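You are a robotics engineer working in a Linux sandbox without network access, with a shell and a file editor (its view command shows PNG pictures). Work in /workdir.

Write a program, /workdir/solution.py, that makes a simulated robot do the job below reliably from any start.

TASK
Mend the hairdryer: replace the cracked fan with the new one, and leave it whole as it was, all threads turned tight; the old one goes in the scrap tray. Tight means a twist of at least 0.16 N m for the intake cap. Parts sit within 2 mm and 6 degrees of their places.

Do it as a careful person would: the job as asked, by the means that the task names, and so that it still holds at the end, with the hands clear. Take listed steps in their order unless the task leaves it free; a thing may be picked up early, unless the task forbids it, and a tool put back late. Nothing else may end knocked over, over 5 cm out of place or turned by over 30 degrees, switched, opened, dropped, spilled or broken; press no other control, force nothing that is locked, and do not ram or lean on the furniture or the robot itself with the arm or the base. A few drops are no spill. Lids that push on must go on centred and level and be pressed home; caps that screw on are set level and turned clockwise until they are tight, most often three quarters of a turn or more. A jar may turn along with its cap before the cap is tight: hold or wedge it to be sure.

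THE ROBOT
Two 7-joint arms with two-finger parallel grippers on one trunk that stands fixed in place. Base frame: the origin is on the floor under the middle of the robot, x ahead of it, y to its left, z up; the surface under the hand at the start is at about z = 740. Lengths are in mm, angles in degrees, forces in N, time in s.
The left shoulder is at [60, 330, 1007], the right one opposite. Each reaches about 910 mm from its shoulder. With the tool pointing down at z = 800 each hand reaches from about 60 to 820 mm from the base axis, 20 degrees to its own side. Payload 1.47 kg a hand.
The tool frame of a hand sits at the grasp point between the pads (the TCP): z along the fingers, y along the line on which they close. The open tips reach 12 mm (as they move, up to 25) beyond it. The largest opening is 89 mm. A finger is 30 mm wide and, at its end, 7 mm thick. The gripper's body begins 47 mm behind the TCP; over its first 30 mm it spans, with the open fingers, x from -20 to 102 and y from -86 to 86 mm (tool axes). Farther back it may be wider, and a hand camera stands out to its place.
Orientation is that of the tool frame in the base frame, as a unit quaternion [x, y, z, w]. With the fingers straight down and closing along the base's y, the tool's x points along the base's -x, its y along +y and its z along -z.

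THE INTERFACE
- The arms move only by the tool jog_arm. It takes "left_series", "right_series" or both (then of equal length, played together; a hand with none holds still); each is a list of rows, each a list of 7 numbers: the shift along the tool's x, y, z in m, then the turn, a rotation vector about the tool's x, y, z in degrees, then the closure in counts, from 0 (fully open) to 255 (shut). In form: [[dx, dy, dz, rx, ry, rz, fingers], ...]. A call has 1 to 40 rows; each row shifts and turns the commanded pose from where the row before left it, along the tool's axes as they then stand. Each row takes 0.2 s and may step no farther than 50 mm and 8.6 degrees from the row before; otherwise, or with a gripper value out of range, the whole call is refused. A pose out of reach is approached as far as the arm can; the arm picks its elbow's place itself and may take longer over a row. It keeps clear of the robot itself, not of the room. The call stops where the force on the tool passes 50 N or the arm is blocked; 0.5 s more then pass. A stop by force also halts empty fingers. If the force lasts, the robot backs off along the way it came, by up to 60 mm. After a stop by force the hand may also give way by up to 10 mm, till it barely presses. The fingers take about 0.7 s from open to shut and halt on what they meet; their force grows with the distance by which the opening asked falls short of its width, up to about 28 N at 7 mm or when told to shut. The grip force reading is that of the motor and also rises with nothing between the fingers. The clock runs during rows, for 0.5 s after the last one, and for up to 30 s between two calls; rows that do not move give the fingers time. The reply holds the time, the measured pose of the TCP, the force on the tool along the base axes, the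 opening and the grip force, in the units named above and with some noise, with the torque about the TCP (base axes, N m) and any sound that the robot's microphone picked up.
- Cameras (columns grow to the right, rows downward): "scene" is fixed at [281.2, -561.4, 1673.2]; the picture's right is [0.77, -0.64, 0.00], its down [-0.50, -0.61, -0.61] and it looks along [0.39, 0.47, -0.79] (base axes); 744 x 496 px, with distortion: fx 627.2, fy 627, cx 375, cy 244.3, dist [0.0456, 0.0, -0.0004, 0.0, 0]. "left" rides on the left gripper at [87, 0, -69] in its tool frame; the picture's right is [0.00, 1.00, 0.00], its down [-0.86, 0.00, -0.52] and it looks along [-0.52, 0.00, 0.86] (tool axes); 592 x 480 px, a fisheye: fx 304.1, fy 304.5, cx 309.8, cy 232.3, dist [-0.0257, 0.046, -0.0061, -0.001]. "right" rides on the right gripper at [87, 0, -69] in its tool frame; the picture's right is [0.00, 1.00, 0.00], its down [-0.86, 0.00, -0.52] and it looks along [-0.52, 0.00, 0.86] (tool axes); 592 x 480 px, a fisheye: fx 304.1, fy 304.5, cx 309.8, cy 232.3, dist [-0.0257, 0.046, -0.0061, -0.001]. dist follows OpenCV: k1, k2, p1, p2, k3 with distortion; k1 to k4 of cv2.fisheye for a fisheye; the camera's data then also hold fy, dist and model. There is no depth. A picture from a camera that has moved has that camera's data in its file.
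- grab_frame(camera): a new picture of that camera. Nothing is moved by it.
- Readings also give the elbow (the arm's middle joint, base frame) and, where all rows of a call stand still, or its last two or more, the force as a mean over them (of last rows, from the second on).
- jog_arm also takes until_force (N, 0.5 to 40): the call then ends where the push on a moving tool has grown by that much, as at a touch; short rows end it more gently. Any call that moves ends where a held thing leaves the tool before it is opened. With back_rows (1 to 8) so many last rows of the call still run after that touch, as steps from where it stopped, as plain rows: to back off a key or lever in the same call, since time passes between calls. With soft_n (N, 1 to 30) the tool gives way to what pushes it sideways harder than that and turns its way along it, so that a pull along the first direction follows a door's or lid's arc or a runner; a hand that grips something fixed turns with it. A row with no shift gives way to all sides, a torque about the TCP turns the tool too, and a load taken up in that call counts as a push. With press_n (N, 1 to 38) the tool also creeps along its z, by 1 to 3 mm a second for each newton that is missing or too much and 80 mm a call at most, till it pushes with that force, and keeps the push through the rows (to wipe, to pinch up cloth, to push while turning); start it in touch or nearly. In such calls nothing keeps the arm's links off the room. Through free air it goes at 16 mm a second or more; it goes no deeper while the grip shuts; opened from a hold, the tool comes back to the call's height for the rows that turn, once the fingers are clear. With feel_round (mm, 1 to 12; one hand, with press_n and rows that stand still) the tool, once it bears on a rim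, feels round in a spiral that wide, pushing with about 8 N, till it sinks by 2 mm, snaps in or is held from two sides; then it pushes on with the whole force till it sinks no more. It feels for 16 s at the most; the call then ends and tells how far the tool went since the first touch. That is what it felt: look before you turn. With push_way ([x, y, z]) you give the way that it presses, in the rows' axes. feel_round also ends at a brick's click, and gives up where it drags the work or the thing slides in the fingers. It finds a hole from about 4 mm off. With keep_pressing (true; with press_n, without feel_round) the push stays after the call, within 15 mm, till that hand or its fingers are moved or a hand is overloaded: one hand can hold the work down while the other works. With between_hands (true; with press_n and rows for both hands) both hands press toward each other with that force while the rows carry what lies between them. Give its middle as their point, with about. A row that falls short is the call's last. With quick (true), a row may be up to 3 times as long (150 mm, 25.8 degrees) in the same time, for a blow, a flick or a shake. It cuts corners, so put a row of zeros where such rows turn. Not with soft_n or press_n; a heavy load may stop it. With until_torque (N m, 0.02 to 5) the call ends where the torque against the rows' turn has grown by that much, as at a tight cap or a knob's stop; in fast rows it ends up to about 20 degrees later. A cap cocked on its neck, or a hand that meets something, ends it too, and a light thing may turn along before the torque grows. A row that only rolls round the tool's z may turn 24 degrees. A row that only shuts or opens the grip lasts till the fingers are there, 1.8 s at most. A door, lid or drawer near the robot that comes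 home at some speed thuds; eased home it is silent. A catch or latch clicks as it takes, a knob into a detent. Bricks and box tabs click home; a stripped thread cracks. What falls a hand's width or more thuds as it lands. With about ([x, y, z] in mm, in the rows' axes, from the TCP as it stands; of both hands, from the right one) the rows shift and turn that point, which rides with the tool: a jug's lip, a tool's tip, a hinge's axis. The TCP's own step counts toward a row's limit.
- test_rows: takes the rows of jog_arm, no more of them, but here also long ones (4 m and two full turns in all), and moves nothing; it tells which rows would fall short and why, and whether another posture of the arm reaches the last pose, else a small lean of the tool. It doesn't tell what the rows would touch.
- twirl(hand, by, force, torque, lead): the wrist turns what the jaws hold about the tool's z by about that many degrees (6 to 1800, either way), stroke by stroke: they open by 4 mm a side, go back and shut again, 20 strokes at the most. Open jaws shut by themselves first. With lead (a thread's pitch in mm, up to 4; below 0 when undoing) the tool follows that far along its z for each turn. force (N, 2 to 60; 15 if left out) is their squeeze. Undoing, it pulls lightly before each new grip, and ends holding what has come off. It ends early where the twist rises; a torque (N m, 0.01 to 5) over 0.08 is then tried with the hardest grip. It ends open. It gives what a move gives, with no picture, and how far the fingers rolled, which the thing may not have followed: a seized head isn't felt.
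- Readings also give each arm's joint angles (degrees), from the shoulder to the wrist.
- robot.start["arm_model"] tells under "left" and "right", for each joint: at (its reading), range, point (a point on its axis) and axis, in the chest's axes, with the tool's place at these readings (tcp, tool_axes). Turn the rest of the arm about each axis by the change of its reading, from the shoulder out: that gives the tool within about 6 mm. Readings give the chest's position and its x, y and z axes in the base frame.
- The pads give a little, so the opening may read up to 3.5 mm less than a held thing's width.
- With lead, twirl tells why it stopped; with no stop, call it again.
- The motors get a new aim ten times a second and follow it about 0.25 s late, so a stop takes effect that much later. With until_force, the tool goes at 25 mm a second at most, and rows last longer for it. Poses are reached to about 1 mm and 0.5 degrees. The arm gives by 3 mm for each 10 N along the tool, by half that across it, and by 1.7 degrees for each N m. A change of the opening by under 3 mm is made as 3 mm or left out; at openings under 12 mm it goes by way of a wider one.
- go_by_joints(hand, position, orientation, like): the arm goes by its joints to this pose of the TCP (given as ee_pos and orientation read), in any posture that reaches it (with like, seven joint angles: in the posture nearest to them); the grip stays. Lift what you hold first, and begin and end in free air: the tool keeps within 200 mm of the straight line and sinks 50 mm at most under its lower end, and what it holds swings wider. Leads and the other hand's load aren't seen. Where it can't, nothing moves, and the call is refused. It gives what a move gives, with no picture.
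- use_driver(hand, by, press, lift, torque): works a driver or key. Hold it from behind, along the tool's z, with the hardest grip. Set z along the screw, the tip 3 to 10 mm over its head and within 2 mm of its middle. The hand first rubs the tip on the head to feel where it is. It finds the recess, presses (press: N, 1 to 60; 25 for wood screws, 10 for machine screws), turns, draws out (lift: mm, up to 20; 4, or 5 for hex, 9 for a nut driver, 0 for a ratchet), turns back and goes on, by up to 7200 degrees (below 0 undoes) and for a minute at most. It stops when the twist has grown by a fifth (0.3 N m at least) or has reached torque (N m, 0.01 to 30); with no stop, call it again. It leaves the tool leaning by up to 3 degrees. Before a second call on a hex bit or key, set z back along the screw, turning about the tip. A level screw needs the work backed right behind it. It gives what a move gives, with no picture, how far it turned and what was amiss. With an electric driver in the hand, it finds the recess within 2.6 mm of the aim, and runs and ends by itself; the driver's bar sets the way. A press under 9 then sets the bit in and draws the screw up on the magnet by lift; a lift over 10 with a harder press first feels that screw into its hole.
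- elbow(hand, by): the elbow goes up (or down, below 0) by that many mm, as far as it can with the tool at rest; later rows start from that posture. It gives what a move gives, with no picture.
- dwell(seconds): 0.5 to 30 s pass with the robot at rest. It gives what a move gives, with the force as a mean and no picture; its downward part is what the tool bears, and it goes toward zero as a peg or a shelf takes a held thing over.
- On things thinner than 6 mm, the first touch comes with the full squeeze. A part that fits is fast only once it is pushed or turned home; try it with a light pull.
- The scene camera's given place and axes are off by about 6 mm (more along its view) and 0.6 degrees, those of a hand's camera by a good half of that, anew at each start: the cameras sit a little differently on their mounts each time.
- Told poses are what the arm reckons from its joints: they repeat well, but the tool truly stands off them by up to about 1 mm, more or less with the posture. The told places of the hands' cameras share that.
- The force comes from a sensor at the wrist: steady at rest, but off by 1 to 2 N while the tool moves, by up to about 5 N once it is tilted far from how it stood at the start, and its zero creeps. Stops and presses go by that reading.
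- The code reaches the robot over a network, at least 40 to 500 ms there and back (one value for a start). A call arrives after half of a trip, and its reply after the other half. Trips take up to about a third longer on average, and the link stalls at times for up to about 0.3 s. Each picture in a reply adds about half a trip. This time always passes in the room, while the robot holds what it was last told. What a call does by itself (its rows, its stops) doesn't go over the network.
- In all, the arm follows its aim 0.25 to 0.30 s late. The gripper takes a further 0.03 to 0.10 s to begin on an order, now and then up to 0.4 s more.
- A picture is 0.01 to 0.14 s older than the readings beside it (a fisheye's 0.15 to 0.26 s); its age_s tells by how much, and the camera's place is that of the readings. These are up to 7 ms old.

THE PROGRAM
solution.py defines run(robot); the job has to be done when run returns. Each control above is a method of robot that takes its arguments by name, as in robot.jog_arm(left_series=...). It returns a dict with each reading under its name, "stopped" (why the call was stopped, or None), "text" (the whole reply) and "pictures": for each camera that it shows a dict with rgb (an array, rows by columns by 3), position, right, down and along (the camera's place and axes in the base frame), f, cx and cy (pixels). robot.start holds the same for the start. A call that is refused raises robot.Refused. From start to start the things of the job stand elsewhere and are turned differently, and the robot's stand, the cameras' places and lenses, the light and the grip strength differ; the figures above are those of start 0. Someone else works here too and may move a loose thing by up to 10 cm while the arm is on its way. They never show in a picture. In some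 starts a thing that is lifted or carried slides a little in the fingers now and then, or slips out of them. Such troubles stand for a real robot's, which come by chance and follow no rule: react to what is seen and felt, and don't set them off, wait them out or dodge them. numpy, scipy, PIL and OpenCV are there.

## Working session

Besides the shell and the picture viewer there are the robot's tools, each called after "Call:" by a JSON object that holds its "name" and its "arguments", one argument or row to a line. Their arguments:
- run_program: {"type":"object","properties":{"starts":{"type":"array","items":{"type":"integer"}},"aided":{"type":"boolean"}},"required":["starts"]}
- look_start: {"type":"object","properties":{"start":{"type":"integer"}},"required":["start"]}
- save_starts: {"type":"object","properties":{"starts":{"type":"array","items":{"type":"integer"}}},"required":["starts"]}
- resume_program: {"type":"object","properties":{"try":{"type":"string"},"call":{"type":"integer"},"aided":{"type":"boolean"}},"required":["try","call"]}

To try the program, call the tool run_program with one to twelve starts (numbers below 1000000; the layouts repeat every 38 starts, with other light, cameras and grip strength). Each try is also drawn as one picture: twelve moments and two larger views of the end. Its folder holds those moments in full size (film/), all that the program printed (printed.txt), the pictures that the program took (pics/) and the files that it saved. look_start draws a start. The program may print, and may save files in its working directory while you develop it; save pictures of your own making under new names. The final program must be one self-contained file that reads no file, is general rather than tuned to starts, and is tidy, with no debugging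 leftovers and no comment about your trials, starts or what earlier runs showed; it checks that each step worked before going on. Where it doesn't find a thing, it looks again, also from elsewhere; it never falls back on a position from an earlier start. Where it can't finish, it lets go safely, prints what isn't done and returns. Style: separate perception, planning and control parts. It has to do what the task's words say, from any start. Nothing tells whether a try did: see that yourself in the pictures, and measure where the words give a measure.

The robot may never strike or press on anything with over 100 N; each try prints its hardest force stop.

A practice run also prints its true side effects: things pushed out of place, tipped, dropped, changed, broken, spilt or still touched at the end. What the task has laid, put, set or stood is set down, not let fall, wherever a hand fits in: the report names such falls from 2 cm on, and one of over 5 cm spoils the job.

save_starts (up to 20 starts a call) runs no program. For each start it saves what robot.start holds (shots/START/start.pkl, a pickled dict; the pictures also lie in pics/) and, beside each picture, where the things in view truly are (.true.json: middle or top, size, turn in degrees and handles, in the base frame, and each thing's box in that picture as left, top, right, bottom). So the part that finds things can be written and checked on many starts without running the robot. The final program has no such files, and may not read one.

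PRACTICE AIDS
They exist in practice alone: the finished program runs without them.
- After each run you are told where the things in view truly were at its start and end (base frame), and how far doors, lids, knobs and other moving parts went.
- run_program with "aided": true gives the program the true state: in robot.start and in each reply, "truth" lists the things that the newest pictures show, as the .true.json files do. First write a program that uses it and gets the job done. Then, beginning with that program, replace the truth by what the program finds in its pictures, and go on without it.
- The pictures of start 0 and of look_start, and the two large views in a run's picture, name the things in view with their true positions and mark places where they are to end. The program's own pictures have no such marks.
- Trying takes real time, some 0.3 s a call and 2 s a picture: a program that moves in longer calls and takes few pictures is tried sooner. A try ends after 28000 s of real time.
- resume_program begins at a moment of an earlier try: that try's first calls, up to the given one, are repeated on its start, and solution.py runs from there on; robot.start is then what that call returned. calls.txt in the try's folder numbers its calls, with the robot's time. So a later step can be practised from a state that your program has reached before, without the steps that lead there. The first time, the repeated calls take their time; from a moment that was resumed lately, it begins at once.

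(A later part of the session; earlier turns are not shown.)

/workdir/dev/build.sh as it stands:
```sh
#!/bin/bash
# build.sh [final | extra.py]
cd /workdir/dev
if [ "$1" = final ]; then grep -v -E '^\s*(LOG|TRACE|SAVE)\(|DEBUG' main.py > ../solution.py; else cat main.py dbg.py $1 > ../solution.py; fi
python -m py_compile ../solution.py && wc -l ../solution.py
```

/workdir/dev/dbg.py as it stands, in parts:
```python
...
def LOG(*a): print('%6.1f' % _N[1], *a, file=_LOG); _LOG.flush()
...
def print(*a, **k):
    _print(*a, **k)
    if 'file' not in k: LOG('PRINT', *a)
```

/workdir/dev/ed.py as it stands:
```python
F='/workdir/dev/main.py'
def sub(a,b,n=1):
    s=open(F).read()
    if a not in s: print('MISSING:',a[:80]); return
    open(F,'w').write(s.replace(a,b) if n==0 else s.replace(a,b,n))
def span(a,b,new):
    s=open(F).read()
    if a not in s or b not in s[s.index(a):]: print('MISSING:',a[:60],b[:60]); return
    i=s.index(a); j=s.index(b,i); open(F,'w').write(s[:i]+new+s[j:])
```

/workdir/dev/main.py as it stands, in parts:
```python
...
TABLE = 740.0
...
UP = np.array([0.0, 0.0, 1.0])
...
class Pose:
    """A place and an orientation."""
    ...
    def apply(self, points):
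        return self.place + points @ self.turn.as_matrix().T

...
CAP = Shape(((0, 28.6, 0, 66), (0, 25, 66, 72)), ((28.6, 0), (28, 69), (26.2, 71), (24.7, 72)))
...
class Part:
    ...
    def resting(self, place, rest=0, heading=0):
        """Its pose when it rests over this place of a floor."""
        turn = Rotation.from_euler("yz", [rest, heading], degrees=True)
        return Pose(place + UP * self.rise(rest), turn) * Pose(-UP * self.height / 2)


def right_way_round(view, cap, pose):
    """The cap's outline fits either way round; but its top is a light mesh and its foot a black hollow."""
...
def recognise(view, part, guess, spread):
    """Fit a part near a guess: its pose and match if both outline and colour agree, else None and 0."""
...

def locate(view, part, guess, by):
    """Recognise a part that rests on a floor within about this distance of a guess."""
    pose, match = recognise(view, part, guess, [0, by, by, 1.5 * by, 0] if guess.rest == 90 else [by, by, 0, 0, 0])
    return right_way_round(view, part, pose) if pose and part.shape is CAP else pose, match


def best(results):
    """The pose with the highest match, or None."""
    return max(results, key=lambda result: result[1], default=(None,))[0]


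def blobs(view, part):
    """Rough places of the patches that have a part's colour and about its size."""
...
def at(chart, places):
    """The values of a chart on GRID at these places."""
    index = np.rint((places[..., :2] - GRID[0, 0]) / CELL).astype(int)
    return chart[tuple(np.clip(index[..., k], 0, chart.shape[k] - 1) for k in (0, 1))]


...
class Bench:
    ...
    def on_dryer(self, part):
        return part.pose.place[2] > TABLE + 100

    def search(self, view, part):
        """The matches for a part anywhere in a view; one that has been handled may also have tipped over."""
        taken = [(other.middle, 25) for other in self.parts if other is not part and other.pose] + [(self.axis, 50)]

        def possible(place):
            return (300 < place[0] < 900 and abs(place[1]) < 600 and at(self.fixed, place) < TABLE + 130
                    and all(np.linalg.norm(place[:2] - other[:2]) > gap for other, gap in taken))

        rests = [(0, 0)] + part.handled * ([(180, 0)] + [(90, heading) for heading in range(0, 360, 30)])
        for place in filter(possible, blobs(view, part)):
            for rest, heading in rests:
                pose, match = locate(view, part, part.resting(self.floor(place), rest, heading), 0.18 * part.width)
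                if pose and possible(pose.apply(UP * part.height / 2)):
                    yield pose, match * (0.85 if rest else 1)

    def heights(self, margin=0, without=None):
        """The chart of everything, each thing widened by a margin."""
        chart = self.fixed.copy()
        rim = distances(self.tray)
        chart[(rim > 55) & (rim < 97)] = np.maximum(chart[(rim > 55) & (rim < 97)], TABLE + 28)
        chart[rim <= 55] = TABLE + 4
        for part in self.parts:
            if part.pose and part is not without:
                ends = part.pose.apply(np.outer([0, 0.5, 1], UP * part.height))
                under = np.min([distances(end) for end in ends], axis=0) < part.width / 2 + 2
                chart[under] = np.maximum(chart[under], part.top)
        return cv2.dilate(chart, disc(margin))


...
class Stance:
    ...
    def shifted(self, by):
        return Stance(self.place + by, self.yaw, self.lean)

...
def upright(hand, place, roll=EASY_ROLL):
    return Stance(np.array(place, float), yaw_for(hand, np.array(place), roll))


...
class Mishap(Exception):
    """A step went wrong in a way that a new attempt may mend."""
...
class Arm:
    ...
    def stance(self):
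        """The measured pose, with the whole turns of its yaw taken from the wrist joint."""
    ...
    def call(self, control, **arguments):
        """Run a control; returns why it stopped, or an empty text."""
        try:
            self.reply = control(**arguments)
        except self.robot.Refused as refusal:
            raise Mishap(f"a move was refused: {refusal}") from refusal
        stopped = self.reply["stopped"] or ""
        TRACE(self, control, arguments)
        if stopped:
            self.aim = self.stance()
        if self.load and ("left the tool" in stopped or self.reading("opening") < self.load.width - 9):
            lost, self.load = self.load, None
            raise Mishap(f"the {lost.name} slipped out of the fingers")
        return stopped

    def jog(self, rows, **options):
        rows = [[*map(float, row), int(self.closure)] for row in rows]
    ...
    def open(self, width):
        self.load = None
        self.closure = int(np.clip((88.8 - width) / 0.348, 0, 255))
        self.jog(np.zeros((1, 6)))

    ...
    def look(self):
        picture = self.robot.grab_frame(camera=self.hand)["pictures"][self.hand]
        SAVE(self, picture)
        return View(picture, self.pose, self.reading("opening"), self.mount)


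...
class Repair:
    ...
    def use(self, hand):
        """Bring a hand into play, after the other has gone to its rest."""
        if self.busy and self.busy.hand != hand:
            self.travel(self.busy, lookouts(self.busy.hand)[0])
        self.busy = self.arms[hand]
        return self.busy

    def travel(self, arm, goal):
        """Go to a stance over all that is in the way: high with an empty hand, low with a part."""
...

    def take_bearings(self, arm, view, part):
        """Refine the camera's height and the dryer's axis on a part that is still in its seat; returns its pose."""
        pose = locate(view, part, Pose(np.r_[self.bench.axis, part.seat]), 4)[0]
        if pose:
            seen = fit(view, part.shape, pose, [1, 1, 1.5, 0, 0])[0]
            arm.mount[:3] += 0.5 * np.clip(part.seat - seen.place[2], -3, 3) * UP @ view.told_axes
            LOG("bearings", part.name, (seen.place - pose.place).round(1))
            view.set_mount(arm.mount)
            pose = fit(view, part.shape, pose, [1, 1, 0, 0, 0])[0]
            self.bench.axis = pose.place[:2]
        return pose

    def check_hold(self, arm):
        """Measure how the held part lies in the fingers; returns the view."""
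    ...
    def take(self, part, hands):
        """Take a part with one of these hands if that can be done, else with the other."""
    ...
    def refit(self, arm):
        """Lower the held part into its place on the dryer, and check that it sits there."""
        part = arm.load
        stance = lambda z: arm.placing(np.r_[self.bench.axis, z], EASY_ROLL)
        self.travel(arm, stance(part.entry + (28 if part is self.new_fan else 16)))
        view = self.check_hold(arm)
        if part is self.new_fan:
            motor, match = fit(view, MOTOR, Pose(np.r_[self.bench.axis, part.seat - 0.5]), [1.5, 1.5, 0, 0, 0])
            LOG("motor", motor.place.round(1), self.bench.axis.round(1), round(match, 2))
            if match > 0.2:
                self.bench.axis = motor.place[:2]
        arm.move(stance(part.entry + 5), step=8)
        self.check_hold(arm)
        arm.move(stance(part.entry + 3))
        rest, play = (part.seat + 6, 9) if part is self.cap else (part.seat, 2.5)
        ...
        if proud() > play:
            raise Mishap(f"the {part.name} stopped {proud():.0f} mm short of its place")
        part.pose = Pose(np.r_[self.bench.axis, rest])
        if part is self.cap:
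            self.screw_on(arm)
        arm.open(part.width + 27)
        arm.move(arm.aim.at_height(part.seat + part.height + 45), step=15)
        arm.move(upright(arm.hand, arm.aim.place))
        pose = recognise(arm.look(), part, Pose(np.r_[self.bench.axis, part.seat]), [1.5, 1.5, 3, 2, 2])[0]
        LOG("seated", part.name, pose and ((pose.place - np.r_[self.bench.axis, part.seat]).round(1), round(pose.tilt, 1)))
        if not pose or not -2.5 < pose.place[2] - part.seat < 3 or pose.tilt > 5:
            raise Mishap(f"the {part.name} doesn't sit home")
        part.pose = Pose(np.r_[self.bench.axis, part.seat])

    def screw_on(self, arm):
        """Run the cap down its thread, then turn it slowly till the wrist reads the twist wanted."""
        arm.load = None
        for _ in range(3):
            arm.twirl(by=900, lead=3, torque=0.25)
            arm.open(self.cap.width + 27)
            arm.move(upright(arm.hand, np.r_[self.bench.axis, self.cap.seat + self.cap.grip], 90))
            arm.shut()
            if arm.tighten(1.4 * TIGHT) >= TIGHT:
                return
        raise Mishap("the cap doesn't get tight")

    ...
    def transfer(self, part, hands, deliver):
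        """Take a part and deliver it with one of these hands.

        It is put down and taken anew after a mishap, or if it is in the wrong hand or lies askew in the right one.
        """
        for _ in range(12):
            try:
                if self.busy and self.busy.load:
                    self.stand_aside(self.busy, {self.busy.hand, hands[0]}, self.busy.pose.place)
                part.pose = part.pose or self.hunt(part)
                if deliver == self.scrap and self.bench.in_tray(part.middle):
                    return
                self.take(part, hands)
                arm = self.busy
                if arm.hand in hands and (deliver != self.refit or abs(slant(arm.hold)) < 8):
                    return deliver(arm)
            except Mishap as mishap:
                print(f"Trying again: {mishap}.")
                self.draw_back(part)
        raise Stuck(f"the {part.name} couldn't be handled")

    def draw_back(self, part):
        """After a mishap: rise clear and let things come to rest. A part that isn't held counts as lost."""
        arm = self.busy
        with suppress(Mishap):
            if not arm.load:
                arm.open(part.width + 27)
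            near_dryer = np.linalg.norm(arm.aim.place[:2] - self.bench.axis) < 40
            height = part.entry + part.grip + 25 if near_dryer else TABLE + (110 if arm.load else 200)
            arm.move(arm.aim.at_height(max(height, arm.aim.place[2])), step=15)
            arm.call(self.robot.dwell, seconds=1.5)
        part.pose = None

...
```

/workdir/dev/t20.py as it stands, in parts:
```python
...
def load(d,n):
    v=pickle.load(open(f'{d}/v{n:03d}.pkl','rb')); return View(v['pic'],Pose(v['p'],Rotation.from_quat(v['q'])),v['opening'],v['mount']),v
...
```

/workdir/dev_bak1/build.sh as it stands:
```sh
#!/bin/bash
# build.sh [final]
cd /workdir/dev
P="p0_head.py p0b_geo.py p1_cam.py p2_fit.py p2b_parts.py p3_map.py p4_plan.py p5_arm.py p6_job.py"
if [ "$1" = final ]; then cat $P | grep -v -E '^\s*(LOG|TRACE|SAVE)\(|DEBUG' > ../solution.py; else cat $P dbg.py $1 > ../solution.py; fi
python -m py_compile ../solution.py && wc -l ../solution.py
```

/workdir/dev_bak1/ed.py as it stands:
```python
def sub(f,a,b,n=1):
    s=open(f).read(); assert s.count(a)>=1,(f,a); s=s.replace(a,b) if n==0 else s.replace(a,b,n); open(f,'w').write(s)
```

```bash
cd /workdir/dev && cat > /tmp/e3.py <<'EOF'
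import sys; sys.path.insert(0,'/workdir/dev')
from ed import *
span('def locate(view, part, guess, by):','def best(results)','''def locate(view, part, guess, by, tilt=0):
    """Recognise a part that rests on a floor, within about this distance and tilt of a guess."""
    spread = [0, by, by, 1.5 * by, 0] if guess.rest == 90 else [by, by, 0, tilt, tilt]
    pose, match = recognise(view, part, guess, spread)
    return right_way_round(view, part, pose) if pose and part.shape is CAP else pose, match


''')
span('    def search(self, view, part):','    def heights(self','''    def search(self, view, part):
        """The matches for a part anywhere in a view; one that has been handled may also lean or have tipped over."""
        taken = [(self.axis, 50)] + [(other.middle, 25) for other in self.parts
                                     if other is not part and other.pose and other.colour == part.colour]

        def possible(place):
            return (300 < place[0] < 900 and abs(place[1]) < 600 and at(self.fixed, place) < TABLE + 130
                    and all(np.linalg.norm(place[:2] - other[:2]) > gap for other, gap in taken))

        for place in filter(possible, blobs(view, part)):
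            floor = self.floor(place)
            guesses = [(part.resting(floor), 0)]
            if part.handled:
                guesses += [(part.resting(floor + UP * 0.1 * part.width), 10), (part.resting(floor, 180), 0)]
                guesses += [(part.resting(floor, 90, heading), 0) for heading in range(0, 360, 30)]
            for guess, tilt in guesses:
                pose, match = locate(view, part, guess, 0.18 * part.width, tilt)
                if pose and possible(pose.apply(UP * part.height / 2)):
                    yield pose, match * (0.85 if tilt or guess.rest else 1)

''')
sub('''        for _ in range(12):
            try:
                if self.busy and self.busy.load:''','''        for attempt in range(12):
            try:
                if self.busy and self.busy.load:''')
sub('''                    return
                self.take(part, hands)
''','''                    return
                if attempt and deliver == self.refit and not self.bench.on_dryer(part):
                    self.check_beneath(part)
                self.take(part, hands)
''')
sub('''    def draw_back(self, part):''','''    def check_beneath(self, part):
        """Make sure that what was fitted before this part is still on the dryer; if not, fit it again."""
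        beneath = {self.guard: self.new_fan, self.cap: self.guard}.get(part)
        if beneath:
            arm = self.use(self.fitter)
            self.travel(arm, upright(arm.hand, np.r_[self.bench.axis, beneath.seat + beneath.height + 50]))
            if not self.sits_home(arm, beneath):
                beneath.pose = None
                self.transfer(beneath, [self.fitter], self.refit)

    def draw_back(self, part):''')
span('''        pose = recognise(arm.look(), part, Pose(np.r_[self.bench.axis, part.seat]), [1.5''','''    def screw_on''','''        if not self.sits_home(arm, part):
            raise Mishap(f"the {part.name} doesn't sit home")
        part.pose = Pose(np.r_[self.bench.axis, part.seat])

''')
sub('''    def take_bearings(''','''    def sits_home(self, arm, part):
        """Whether a hand over the dryer sees a part level in its seat."""
        pose = recognise(arm.look(), part, Pose(np.r_[self.bench.axis, part.seat]), [1.5, 1.5, 3, 2, 2])[0]
        LOG("seated", part.name, pose and ((pose.place - np.r_[self.bench.axis, part.seat]).round(1), round(pose.tilt, 1)))
        return bool(pose) and -2.5 < pose.place[2] - part.seat < 3 and pose.tilt < 5

    def take_bearings(''')
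EOF
python /tmp/e3.py; sed -i 's/^PROB, MAXN, ONLY, TIP = .*/PROB, MAXN, ONLY, TIP = 0.6, 1, None, 0/' inj.py; ./build.sh inj.py
```

```text
1259 ../solution.py
```

Call:
{"name": "run_program", "arguments": {
  "starts": [1,4,7,10,17,19,22,24,29,31],
  "aided": true
}}

```text
start 1: the program ran to its end; ended at 622 s after 276 calls; force stops 0; side effects: none; picture: runs/033_start1/film.png
truly, at the start (base frame, mm): new fan middle [686.0, 171.0, 751.0], turned 172.0 degrees; intake cap middle [605.0, 50.0, 901.0], turned -90.0 degrees; scrap top [625.0, -260.0, 744.0], turned -90.0 degrees; sediment cartridge middle [355.0, 50.0, 782.0], turned -101.0 degrees
truly, at the end (base frame, mm): intake cap middle [605.0, 50.0, 901.0], turned -157.0 degrees; cracked fan middle [629.0, -260.0, 755.0], turned -116.0 degrees; scrap top [625.0, -260.0, 744.0], turned -90.0 degrees; scrap tray middle [625.0, -260.0, 754.0], turned -90.0 degrees
Trying again: the intake cap slipped out of the fingers.
Trying again: the fan guard slipped out of the fingers.
Trying again: the new fan slipped out of the fingers.
Trying again: the fan guard slipped out of the fingers.
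Trying again: the intake cap doesn't show where it was put.
The new fan is in, the cap is tight and the cracked fan is in the scrap tray.

start 4: the program ran to its end; ended at 806 s after 352 calls; force stops 0; side effects: none; picture: runs/033_start4/film.png
truly, at the start (base frame, mm): new fan middle [506.0, 72.0, 751.0], turned -85.0 degrees; intake cap middle [655.0, -50.0, 901.0], turned -90.0 degrees; scrap top [675.0, -360.0, 744.0], turned -90.0 degrees; sediment cartridge middle [405.0, -50.0, 782.0], turned -101.0 degrees
truly, at the end (base frame, mm): new fan middle [655.0, -50.0, 890.0], turned -100.0 degrees; intake cap middle [655.0, -50.0, 901.0], turned -87.0 degrees; cracked fan middle [680.0, -360.0, 755.0], turned -158.0 degrees; scrap top [675.0, -360.0, 744.0], turned -90.0 degrees; scrap tray middle [675.0, -360.0, 754.0], turned -90.0 degrees
Trying again: the fan guard slipped out of the fingers.
Trying again: the cracked fan slipped out of the fingers.
Trying again: the cracked fan has moved.
Trying again: the fan guard slipped out of the fingers.
Trying again: the intake cap slipped out of the fingers.
Trying again: the intake cap has moved.
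Trying again: the intake cap slipped out of the fingers.
Trying again: the intake cap slipped out of the fingers.
Trying again: the intake cap doesn't show where it was put.
The new fan is in, the cap is tight and the cracked fan is in the scrap tray.

start 7: the program ran to its end; ended at 588 s after 219 calls; force stops 0; side effects: none; picture: runs/033_start7/film.png
truly, at the start (base frame, mm): new fan middle [642.0, 198.0, 751.0], turned 118.0 degrees; intake cap middle [605.0, 0.0, 901.0], turned -90.0 degrees; scrap top [625.0, -310.0, 744.0], turned -90.0 degrees; sediment cartridge middle [355.0, 0.0, 782.0], turned -101.0 degrees
truly, at the end (base frame, mm): intake cap middle [605.0, 0.0, 901.0], turned -177.0 degrees; cracked fan middle [625.0, -315.0, 755.0], turned -117.0 degrees; scrap top [625.0, -310.0, 744.0], turned -90.0 degrees; scrap tray middle [625.0, -310.0, 754.0], turned -90.0 degrees
Trying again: the intake cap slipped out of the fingers.
Trying again: the cracked fan slipped out of the fingers.
Trying again: the intake cap doesn't show where it was put.
The new fan is in, the cap is tight and the cracked fan is in the scrap tray.

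start 10: the program ran to its end; ended at 767 s after 284 calls; force stops 0; side effects: none; picture: runs/033_start10/film.png
truly, at the start (base frame, mm): new fan middle [512.0, 239.0, 751.0], turned -170.0 degrees; intake cap middle [655.0, 100.0, 901.0], turned -90.0 degrees; scrap top [675.0, -210.0, 744.0], turned -90.0 degrees; sediment cartridge middle [405.0, 100.0, 782.0], turned -101.0 degrees
truly, at the end (base frame, mm): intake cap middle [655.0, 100.0, 901.0], turned 51.0 degrees; cracked fan middle [679.0, -210.0, 755.0], turned -69.0 degrees; scrap top [675.0, -210.0, 744.0], turned -90.0 degrees; scrap tray middle [675.0, -210.0, 754.0], turned -90.0 degrees; sediment cartridge middle [405.0, 100.0, 782.0], turned -101.0 degrees
Trying again: the intake cap slipped out of the fingers.
Trying again: the left hand fell 11 mm short.
Trying again: the left hand fell 12 mm short.
Trying again: the cracked fan slipped out of the fingers.
Trying again: the intake cap doesn't show where it was put.
Trying again: the intake cap slipped out of the fingers.
The new fan is in, the cap is tight and the cracked fan is in the scrap tray.

start 17: the program ran to its end; ended at 599 s after 244 calls; force stops 0; side effects: none; picture: runs/033_start17/film.png
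truly, at the start (base frame, mm): new fan middle [663.0, 261.0, 751.0], turned 1.0 degrees; intake cap middle [605.0, 50.0, 901.0], turned -90.0 degrees; scrap top [625.0, -260.0, 744.0], turned -90.0 degrees; sediment cartridge middle [355.0, 50.0, 782.0], turned -101.0 degrees
truly, at the end (base frame, mm): intake cap middle [605.0, 50.0, 901.0], turned 97.0 degrees; cracked fan middle [623.0, -219.0, 755.0], turned -110.0 degrees; scrap top [625.0, -260.0, 744.0], turned -90.0 degrees; scrap tray middle [625.0, -260.0, 754.0], turned -90.0 degrees
Trying again: the fan guard slipped out of the fingers.
Trying again: the cracked fan slipped out of the fingers.
Trying again: the new fan slipped out of the fingers.
Trying again: the fan guard slipped out of the fingers.
Trying again: the intake cap slipped out of the fingers.
The new fan is in, the cap is tight and the cracked fan is in the scrap tray.

start 19: the program ran to its end; ended at 888 s after 333 calls; force stops 0; side effects: none; picture: runs/033_start19/film.png
truly, at the start (base frame, mm): new fan middle [548.0, 215.0, 751.0], turned 134.0 degrees; intake cap middle [605.0, 100.0, 901.0], turned -90.0 degrees; scrap top [625.0, -210.0, 744.0], turned -90.0 degrees; sediment cartridge middle [355.0, 100.0, 782.0], turned -101.0 degrees
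truly, at the end (base frame, mm): intake cap middle [605.0, 100.0, 901.0], turned -145.0 degrees; cracked fan middle [630.0, -210.0, 755.0], turned -125.0 degrees; scrap top [625.0, -210.0, 744.0], turned -90.0 degrees; scrap tray middle [625.0, -210.0, 754.0], turned -90.0 degrees; sediment cartridge middle [355.0, 100.0, 782.0], turned -101.0 degrees
Trying again: the intake cap slipped out of the fingers.
Trying again: the intake cap has moved.
Trying again: the fan guard slipped out of the fingers.
Trying again: the cracked fan slipped out of the fingers.
Trying again: the new fan slipped out of the fingers.
Trying again: the new fan slipped out of the fingers.
Trying again: the fan guard slipped out of the fingers.
Trying again: the intake cap slipped out of the fingers.
The new fan is in, the cap is tight and the cracked fan is in the scrap tray.

start 22: the program ran to its end; ended at 529 s after 245 calls; force stops 0; side effects: hd pad is still touched; picture: runs/033_start22/film.png
truly, at the start (base frame, mm): new fan middle [525.0, 246.0, 751.0], turned -178.0 degrees; intake cap middle [605.0, 50.0, 901.0], turned -90.0 degrees; scrap top [625.0, -260.0, 744.0], turned -90.0 degrees; sediment cartridge middle [355.0, 50.0, 782.0], turned -101.0 degrees
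truly, at the end (base frame, mm): new fan middle [605.0, 50.0, 890.0], turned 165.0 degrees; fan guard middle [561.0, 286.0, 766.0], turned 87.0 degrees; lint screen middle [467.0, 9.0, 745.0], turned 9.0 degrees; intake cap middle [660.0, 234.0, 776.0], turned 172.0 degrees; cracked fan middle [629.0, -260.0, 755.0], turned -168.0 degrees; scrap top [625.0, -260.0, 744.0], turned -90.0 degrees; scrap tray middle [625.0, -260.0, 754.0], turned -90.0 degrees
Trying again: the intake cap slipped out of the fingers.
Trying again: the fan guard slipped out of the fingers.
Trying again: the cracked fan slipped out of the fingers.
Trying again: the fan guard doesn't sit home.
Stopped: the fan guard is nowhere to be seen. Not done: refit the guard with its filters; screw the intake cap on tight.

start 24: the program ran to its end; ended at 418 s after 167 calls; force stops 0; side effects: hd screen is still touched; hd pad is still touched; picture: runs/033_start24/film.png
truly, at the start (base frame, mm): new fan middle [625.0, 190.0, 751.0], turned 131.0 degrees; intake cap middle [605.0, 50.0, 901.0], turned -90.0 degrees; scrap top [625.0, -260.0, 744.0], turned -90.0 degrees; sediment cartridge middle [355.0, 50.0, 782.0], turned -101.0 degrees
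truly, at the end (base frame, mm): new fan middle [625.0, 190.0, 751.0], turned 131.0 degrees; fan guard middle [444.0, 154.0, 766.0], turned -100.0 degrees; lint screen middle [484.0, 427.0, 1009.0], turned -48.0 degrees; air filter middle [484.0, 427.0, 1022.0], turned -48.0 degrees; intake cap middle [479.0, 331.0, 769.0], turned -30.0 degrees; cracked fan middle [605.0, 50.0, 890.0], turned -90.0 degrees; scrap top [625.0, -260.0, 744.0], turned -90.0 degrees; scrap tray middle [625.0, -260.0, 754.0], turned -90.0 degrees
Trying again: the intake cap slipped out of the fingers.
Trying again: something is in the way under the fan guard.
Trying again: the fan guard met no floor.
Trying again: the fan guard met no floor.
Trying again: the fan guard met no floor.
Trying again: the fan guard met no floor.
Trying again: the fan guard met no floor.
Trying again: the fan guard met no floor.
Trying again: the fan guard met no floor.
Trying again: the fan guard met no floor.
Trying again: the fan guard met no floor.
Trying again: the fan guard met no floor.
Trying again: the fan guard met no floor.
Stopped: the fan guard couldn't be handled. Not done: lift off the guard with its filters; put the cracked fan in the scrap tray; fit the new fan; refit the guard with its filters; screw the intake cap on tight.

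start 29: the program ran to its end; ended at 607 s after 265 calls; force stops 0; side effects: none; picture: runs/033_start29/film.png
truly, at the start (base frame, mm): new fan middle [521.0, 67.0, 751.0], turned -46.0 degrees; intake cap middle [655.0, 50.0, 901.0], turned -90.0 degrees; scrap top [675.0, -260.0, 744.0], turned -90.0 degrees; sediment cartridge middle [405.0, 50.0, 782.0], turned -101.0 degrees
truly, at the end (base frame, mm): intake cap middle [655.0, 50.0, 901.0], turned -109.0 degrees; cracked fan middle [679.0, -260.0, 755.0], turned -116.0 degrees; scrap top [675.0, -260.0, 744.0], turned -90.0 degrees; scrap tray middle [675.0, -260.0, 754.0], turned -90.0 degrees
Trying again: the intake cap slipped out of the fingers.
Trying again: the cracked fan slipped out of the fingers.
Trying again: the intake cap doesn't show where it was put.
Trying again: the intake cap slipped out of the fingers.
The new fan is in, the cap is tight and the cracked fan is in the scrap tray.

start 31: the program ran to its end; ended at 708 s after 299 calls; force stops 0; side effects: none; picture: runs/033_start31/film.png
truly, at the start (base frame, mm): new fan middle [597.0, 219.0, 751.0], turned -142.0 degrees; intake cap middle [655.0, 100.0, 901.0], turned -90.0 degrees; scrap top [675.0, -210.0, 744.0], turned -90.0 degrees; sediment cartridge middle [405.0, 100.0, 782.0], turned -101.0 degrees
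truly, at the end (base frame, mm): fan guard middle [634.0, -43.0, 763.0], turned 135.0 degrees; lint screen middle [620.0, -62.0, 760.0], turned -24.0 degrees; air filter middle [711.0, 8.0, 760.0], turned -101.0 degrees; intake cap middle [655.0, 100.0, 901.0], turned 169.0 degrees; cracked fan middle [679.0, -215.0, 755.0], turned -80.0 degrees; scrap top [675.0, -211.0, 744.0], turned -90.0 degrees; scrap tray middle [675.0, -211.0, 754.0], turned -90.0 degrees; sediment cartridge middle [405.0, 100.0, 782.0], turned -101.0 degrees
Trying again: the intake cap slipped out of the fingers.
Trying again: the fan guard slipped out of the fingers.
Trying again: the cracked fan slipped out of the fingers.
Trying again: the cracked fan has moved.
The new fan is in, the cap is tight and the cracked fan is in the scrap tray.
```

```bash
cd /workdir/runs && for s in 31 22 24; do echo == $s; grep -vE "twist|^left_|^left|^$|pic " 033_start$s/log.txt | cut -c1-210 | sed -e 's/stopped in row//' | grep -E "guard|INJECT|thud|PRINT|cap" | head -34; done
```

```text
== 31
  68.2 bearings intake cap [-0.3 -0.2  0.6]
 134.6 hold intake cap [-0.8  0.  55. ] 0.2
 138.3 INJECT intake cap [ 625.  177. 1005.]
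 142.4     l jog {} [ 622.9  184.8 1005.6] o 0.0 F [0.1, 0.1, -0.3] Mz 0.0 None thud, thud
 142.4 PRINT Trying again: the intake cap slipped out of the fingers.
 148.2 LANDED ('intake cap', [813.0, 346.0, 776.0], 180)
 161.3 grasp intake cap left [814.6 346.8 812. ] yaw 151 merit -13.3
 186.8 hold intake cap [ 14.4  -0.3 -23. ] 156.0
 192.9 hold intake cap [ 14.5  -0.2 -23. ] 156.0
 198.0 set down intake cap [530.2 411.  811.8] 180
 201.8 DONE unscrew the intake cap
 209.1 bearings fan guard [ 0.  0. -0.]
 223.8 hold fan guard [ 0.6  0.1 26.4] 0.0
 223.8 INJECT fan guard [664. 232. 888.]
 229.5     l jog {} [664.3 238.4 870.7] o 0.0 F [-0.1, 0.3, -0.1] Mz 0.0 None thud
 229.5 PRINT Trying again: the fan guard slipped out of the fingers.
 236.4 LANDED ('fan guard', [666.0, 227.0, 766.0], 0) ('lint screen', [666.0, 228.0, 776.0], 0) ('air filter', [666.0, 227.0, 788.0], 0)
 236.4 grasp fan guard left [665.7 227.2 740. ] yaw 50 merit 14.1
 255.5 hold fan guard [ 0.2  0.8 27.3] 0.2
 259.7 hold fan guard [ 0.6  0.7 27.3] 0.2
 264.8 set down fan guard [669.9 339.7 739.8] 0
 268.3 DONE lift off the guard with its filters
 286.2 INJECT cracked fan [548.  20. 825.]
 292.4     l jog {} [538.8  13.  814.9] o 0.0 F [0.0, 0.5, 0.0] Mz 0.0 None thud
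 292.4 PRINT Trying again: the cracked fan slipped out of the fingers.
 326.6 PRINT Trying again: the cracked fan has moved.
 422.4 grasp fan guard left [669.6 339.5 740. ] yaw 46 merit 30.0
 443.4 hold fan guard [-0.2  0.4 27.3] 0.0
 449.5 hold fan guard [-0.5  0.3 27.3] 0.0
 451.6 hold fan guard [-0.5  0.3 27.3] 0.0
 457.2 touch fan guard -0.2
 461.7 seated fan guard (array([-0.1, -0.5,  0.3]), np.float64(0.1))
 461.7 DONE refit the guard with its filters
 461.7 grasp intake cap left [533.7 408.3 812. ] yaw 54 merit 52.0
== 22
  68.9 bearings intake cap [-0.2 -0.1  0.4]
 136.1 hold intake cap [-2.4  0.2 55. ] 0.4
 146.0 INJECT intake cap [648. 199. 902.]
 150.1     l jog {} [650.2 203.9 902.3] o 0.0 F [0.5, 0.4, 0.3] Mz 0.0 None thud
 150.1 PRINT Trying again: the intake cap slipped out of the fingers.
 156.3 LANDED ('intake cap', [649.0, 199.0, 776.0], 0)
 156.3 grasp intake cap left [648.4 199.4 740. ] yaw 32 merit 30.0
 179.5 hold intake cap [-0.3  0.5 55.2] 0.1
 182.1 hold intake cap [-0.1  0.4 55.2] 0.1
 187.3 set down intake cap [660.  235.1 740.1] 0
 190.8 DONE unscrew the intake cap
 196.8 bearings fan guard [-0.2 -0.1  0.4]
 211.2 hold fan guard [-0.1  0.6 26.4] 0.2
 211.2 INJECT fan guard [576. 170. 924.]
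 216.4     l jog {} [574.3 178.2 908. ] o 0.0 F [0.4, 0.2, 0.0] Mz 0.01 None thud
 216.4 PRINT Trying again: the fan guard slipped out of the fingers.
 222.7 LANDED ('fan guard', [577.0, 158.0, 766.0], 0) ('lint screen', [577.0, 158.0, 776.0], 0) ('air filter', [577.0, 158.0, 788.0], 0)
 222.7 grasp fan guard left [576.1 158.4 740. ] yaw 252 merit -8.5
 249.9 hold fan guard [ 0.5  0.9 26.7] 0.0
 261.1 hold fan guard [ 1.   0.7 26.7] 0.0
 266.1 set down fan guard [525.5 385.1 740.3] 0
 269.8 DONE lift off the guard with its filters
 293.4 INJECT cracked fan [615. -81. 918.]
 298.7     r jog {} [616.8 -93.1 911.7] o 0.0 F [-0.2, 0.0, 0.2] Mz 0.01 None thud
 298.7 PRINT Trying again: the cracked fan slipped out of the fingers.
 436.7 grasp fan guard left [525.1 384.8 740. ] yaw 52 merit 30.0
 458.2 hold fan guard [-0.2  0.4 27.5] 0.0
 458.2 INJECT fan guard [542. 313. 797.]
 466.7 LANDED ('fan guard', [561.0, 286.0, 766.0], 0) ('lint screen', [617.0, 54.0, 919.0], 0) ('air filter', [616.0, 54.0, 932.0], 0)
 466.7 hold fan guard [-13.6   0.6  63. ] 0.2
 468.9 hold fan guard [-13.9   0.6  63. ] 0.2
 474.8 touch fan guard -5.0
 475.8     l jog {} [591.3  46.  931.9] o 74.0 F [0.8, 0.7, 0.3] Mz 0.02 None thud, thud
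 478.8 seated fan guard None
== 24
  74.5 bearings intake cap [-0.4 -0.1  0.7]
 141.9 hold intake cap [ 0.7  0.4 55. ] 0.3
 149.3 INJECT intake cap [543. 150. 904.]
 153.4     l jog {} [539.4 154.7 903.8] o 0.0 F [0.1, -0.2, -0.2] Mz 0.0 None thud
 153.4 PRINT Trying again: the intake cap slipped out of the fingers.
 160.2 LANDED ('intake cap', [535.0, 274.0, 776.0], 180)
 160.2 grasp intake cap left [533.7 275.2 812. ] yaw 38 merit 52.0
 185.7 hold intake cap [-18.1   0.1 -20.9] 150.0
 200.4 hold intake cap [-17.9   0.  -20.9] 150.0
 205.5 set down intake cap [462.1 298.9 768.7] 90
 209.1 DONE unscrew the intake cap
 225.1 bearings fan guard [-0.2 -0.1  0.4]
 240.2 hold fan guard [ 0.1 -0.  26.4] 0.0
 240.2 INJECT fan guard [475. 135. 801.]
 248.4 LANDED ('fan guard', [453.0, 155.0, 766.0], 0) ('lint screen', [453.0, 155.0, 776.0], 1) ('air filter', [453.0, 155.0, 789.0], 1)
 248.4 hold fan guard [-8.7  0.7 57.2] 0.5
 252.1 set down fan guard [444.6 155.4 761.2] 0
 252.1 PRINT Trying again: something is in the way under the fan guard.
 261.2 hold fan guard [-9.3  0.7 57.2] 0.5
 267.6 PRINT Trying again: the fan guard met no floor.
 273.9 hold fan guard [-9.   0.5 57.2] 0.5
 279.9 PRINT Trying again: the fan guard met no floor.
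 286.3 hold fan guard [-9.3  0.6 57.2] 0.5
 292.3 PRINT Trying again: the fan guard met no floor.
 298.6 hold fan guard [-9.   0.6 57.2] 0.5
 304.6 PRINT Trying again: the fan guard met no floor.
 310.5 hold fan guard [-9.2  0.7 57.2] 0.5
 316.8 PRINT Trying again: the fan guard met no floor.
 323.1 hold fan guard [-9.   0.6 57.2] 0.5
 329.3 PRINT Trying again: the fan guard met no floor.
 335.2 hold fan guard [-9.2  0.6 57.2] 0.5
 341.4 PRINT Trying again: the fan guard met no floor.
 347.7 hold fan guard [-8.9  0.4 57.2] 0.5
 354.0 PRINT Trying again: the fan guard met no floor.
```

```bash
cd /workdir/runs && awk '$1>461' 033_start31/log.txt | grep -v twist | cut -c1-190 | head -40; awk '$1>461 && $1<600' 033_start31/joints.txt | cut -c1-80 | head -70; grep -c slipped 018_*/log.txt
```

```text
 461.7     pic 54 l [654. 100. 975.] J [21, 35, 1, 67, 0, 78, -135]
 461.7 seated fan guard (array([-0.1, -0.5,  0.3]), np.float64(0.1))
 461.7 DONE refit the guard with its filters
 461.7 grasp intake cap left [533.7 408.3 812. ] yaw 54 merit 52.0
 473.2     pic 55 l [530. 404. 886.] J [2, 0, -5, 138, -48, 32, -89]
 475.5     pic 56 l [527. 406. 843.] J [1, 5, -6, 139, -56, 27, -81]
 481.8     pic 57 l [527. 407. 785.] J [2, 14, -8, 137, -70, 21, -67]
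 485.7     pic 58 l [526. 407. 815.] J [1, 9, -7, 138, -62, 24, -74]
 485.7 hold intake cap [-16.9   0.2 -21. ] 150.0
 499.8     pic 59 l [524. 396. 803.] J [50, 34, -38, 124, -51, 54, 140]
 499.8 hold intake cap [-16.3   0.6 -21.3] 150.0
 504.8     l jog {'until_force': 3} [524.4 395.8 773. ] o 57.0 F [0.1, 0.3, 1.0] Mz 0.0 stopped in row 13 (left hand): touch 
 504.8 set down intake cap [522.2 369.3 769.5] 90
 508.2     pic 60 l [523. 396. 862.] J [53, 24, -41, 126, -53, 60, 136]
 524.0     pic 61 l [655. 101. 980.] J [11, 36, 15, 66, -9, 79, -131]
 524.0 seated fan guard (array([-0. , -0.1,  0.7]), np.float64(0.1))
 524.0 grasp intake cap left [503.5 371.9 768.6] yaw 264 merit 39.4
 539.2     pic 62 l [507. 413. 871.] J [-1, 16, -23, 116, 34, 70, 42]
 541.4     pic 63 l [507. 413. 828.] J [-2, 20, -22, 117, 37, 65, 38]
 547.1     pic 64 l [508. 413. 777.] J [-3, 27, -20, 118, 41, 60, 34]
 551.3     pic 65 l [508. 413. 808.] J [-3, 23, -21, 118, 38, 63, 36]
 551.3 hold intake cap [-30.3  -0.2  26.6] 61.2
 557.0     pic 66 l [510. 406. 809.] J [55, 34, -43, 127, -49, 53, 140]
 557.0 hold intake cap [-30.3  -0.6  26.5] 61.2
 561.9     l jog {'until_force': 3} [509.7 405.6 781.4] o 57.0 F [0.0, 0.4, 0.9] Mz 0.02 stopped in row 12 (left hand): touch 
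 561.9 set down intake cap [509.7 414.1 742. ] 0
 565.4     pic 67 l [510. 406. 877.] J [59, 23, -46, 128, -52, 61, 135]
 581.3     pic 68 l [655. 100. 979.] J [19, 35, 4, 67, -2, 78, -134]
 581.3 seated fan guard (array([-0.2, -0. ,  0.5]), np.float64(0.3))
 581.3 grasp intake cap left [509.9 415.2 740. ] yaw 56 merit 30.0
 591.2     pic 69 l [509. 415. 887.] J [-1, 3, -10, 127, 1, 50, -136]
 593.4     pic 70 l [511. 416. 843.] J [-1, 8, -10, 129, 2, 43, -137]
 599.0     pic 71 l [511. 416. 795.] J [2, 15, -12, 131, 5, 35, -139]
 603.0     pic 72 l [511. 416. 825.] J [2, 11, -13, 130, 4, 40, -138]
 603.0 hold intake cap [-0.3  0.5 54.9] 0.1
 603.0 INJECT intake cap [562. 303. 825.]
 611.8     l jog {} [ 654.1  100.4 1001.6] o 56.0 F [0.1, -0.2, -0.4] Mz 0.0 None thud, thud
 611.8     pic 73 l [ 654.  100. 1002.] J [18, 35, 4, 63, -2, 82, -134]
 611.8 LANDED ('intake cap', [655.0, 101.0, 955.0], 2)
 611.8 hold intake cap [-0.1  1.8 81.9] 2.4
461.7 l call [654, 100, 975] [21, 35, 1, 67, 0, 78, -135]
465.4 l call [654, 100, 975] [21, 35, 1, 67, 0, 78, -134]
468.4 l call [583, 273, 960] [11, 11, -5, 105, 1, 64, -133]
471.3 l call [531, 404, 960] [4, -7, -7, 131, -26, 45, -112]
473.2 l call [530, 404, 886] [2, 0, -5, 138, -48, 32, -89]
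475.5 l call [527, 406, 843] [1, 5, -6, 139, -56, 27, -81]
481.8 l call [527, 407, 785] [2, 14, -8, 137, -70, 21, -67]
484.0 l call [527, 407, 785] [2, 14, -8, 137, -70, 21, -67]
485.7 l call [526, 407, 815] [1, 9, -7, 138, -62, 24, -74]
489.1 l call [526, 406, 816] [-11, 14, 2, 127, -1, 39, -103]
491.9 l call [525, 401, 816] [-3, 13, -6, 128, 2, 39, -35]
494.8 l call [524, 398, 816] [10, 14, -18, 128, 7, 39, 32]
497.7 l call [524, 396, 814] [36, 17, -34, 130, -34, 39, 114]
499.8 l call [524, 396, 803] [50, 34, -38, 124, -51, 54, 140]
501.6 l call [524, 396, 798] [50, 35, -38, 124, -50, 53, 140]
504.8 l call [524, 396, 773] [49, 39, -37, 123, -50, 50, 142]
505.9 l call [524, 396, 773] [49, 39, -37, 123, -50, 50, 142]
508.2 l call [523, 396, 862] [53, 24, -41, 126, -53, 60, 136]
509.9 l call [523, 396, 862] [42, 21, -28, 125, -57, 64, 138]
512.8 l call [524, 397, 870] [18, 8, -26, 126, 4, 48, 72]
515.7 l call [562, 311, 870] [16, 13, -15, 118, 4, 50, 13]
518.8 l call [600, 224, 903] [13, 19, -3, 104, 1, 58, -45]
522.1 l call [638, 139, 975] [11, 28, 10, 78, -5, 74, -104]
524.0 l call [655, 101, 980] [11, 36, 15, 66, -9, 79, -131]
525.9 l call [655, 101, 980] [11, 36, 15, 66, -9, 79, -131]
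528.6 l call [617, 181, 974] [10, 20, 6, 90, -2, 70, -78]
531.5 l call [574, 271, 960] [10, 9, -4, 107, 1, 64, -18]
534.4 l call [531, 362, 960] [7, 1, -11, 117, 0, 62, 42]
537.3 l call [508, 412, 960] [-5, 8, -19, 110, 29, 80, 50]
539.2 l call [507, 413, 871] [-1, 16, -23, 116, 34, 70, 42]
541.4 l call [507, 413, 828] [-2, 20, -22, 117, 37, 65, 38]
547.1 l call [508, 413, 777] [-3, 27, -20, 118, 41, 60, 34]
549.6 l call [508, 413, 778] [-3, 27, -20, 118, 41, 60, 34]
551.3 l call [508, 413, 808] [-3, 23, -21, 118, 38, 63, 36]
554.7 l call [510, 406, 814] [34, 14, -36, 133, -26, 36, 106]
557.0 l call [510, 406, 809] [55, 34, -43, 127, -49, 53, 140]
558.9 l call [510, 406, 805] [54, 35, -43, 126, -49, 53, 140]
561.9 l call [510, 406, 781] [53, 38, -41, 126, -48, 50, 142]
562.9 l call [510, 406, 781] [53, 38, -41, 126, -48, 50, 142]
565.4 l call [510, 406, 877] [59, 23, -46, 128, -52, 61, 135]
567.0 l call [511, 406, 876] [50, 20, -37, 127, -55, 64, 137]
569.9 l call [510, 406, 877] [28, 6, -38, 128, 4, 48, 73]
572.8 l call [552, 317, 877] [26, 12, -26, 120, 7, 50, 12]
575.9 l call [594, 228, 903] [22, 18, -13, 106, 4, 57, -47]
579.2 l call [636, 140, 974] [20, 27, -2, 79, 1, 74, -107]
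581.3 l call [655, 100, 979] [19, 35, 4, 67, -2, 78, -134]
585.0 l call [655, 100, 980] [19, 35, 4, 67, -2, 78, -134]
588.1 l call [572, 280, 959] [8, 9, -2, 108, 0, 63, -133]
591.2 l call [509, 415, 887] [-1, 3, -10, 127, 1, 50, -136]
593.4 l call [511, 416, 843] [-1, 8, -10, 129, 2, 43, -137]
599.0 l call [511, 416, 795] [2, 15, -12, 131, 5, 35, -139]
018_start38/log.txt:0
018_start39/log.txt:0
018_start40/log.txt:0
018_start41/log.txt:0
018_start42/log.txt:0
018_start43/log.txt:0
018_start44/log.txt:0
018_start45/log.txt:0
018_start46/log.txt:0
018_start47/log.txt:0
018_start48/log.txt:1
018_start49/log.txt:0
```

```bash
cd /workdir/dev && grep -h -o -E "(None|touch) +[a-z, ]+$" ../runs/02[0-3]_*/log.txt | sort | uniq -c; cat > /tmp/e4.py <<'EOF'
import sys; sys.path.insert(0,'/workdir/dev')
from ed import *
sub('''            raise Mishap(f"the {lost.name} slipped out of the fingers")
''','''            raise Mishap(f"the {lost.name} slipped out of the fingers")
        if self.load and "thud" in str(self.reply.get("heard")):
            raise Mishap("something was heard to fall")
''')
sub('''        self.travel(arm, stance(part.entry + (28 if part is self.new_fan else 16)))
        view = self.check_hold(arm)
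''','''        hover = part.entry + (28 if part is self.new_fan else 18)
        aside = (arm.aim.place - stance(hover).place) * [1, 1, 0]
        self.travel(arm, stance(hover).shifted(aside * min(1, 90 / np.linalg.norm(aside))))
        self.check_hold(arm)
        self.travel(arm, stance(hover))
        view = self.check_hold(arm)
''')
EOF
python /tmp/e4.py; ./build.sh; python - <<'EOF'
import pickle,glob
print(pickle.load(open(glob.glob('/workdir/shots/*/start.pkl')[0],'rb')).keys())
EOF
```

```text
1223 ../solution.py
dict_keys(['stopped', 'text', 't', 'left_ee_pos', 'left_orientation', 'left_wrist_force', 'left_moment', 'left_opening', 'left_grasp_force', 'left_joint angles', 'left_elbow', 'right_ee_pos', 'right_orientation', 'right_wrist_force', 'right_moment', 'right_opening', 'right_grasp_force', 'right_joint angles', 'right_elbow', 'chest position', 'chest axes', 'pictures', 'arm_model'])
```

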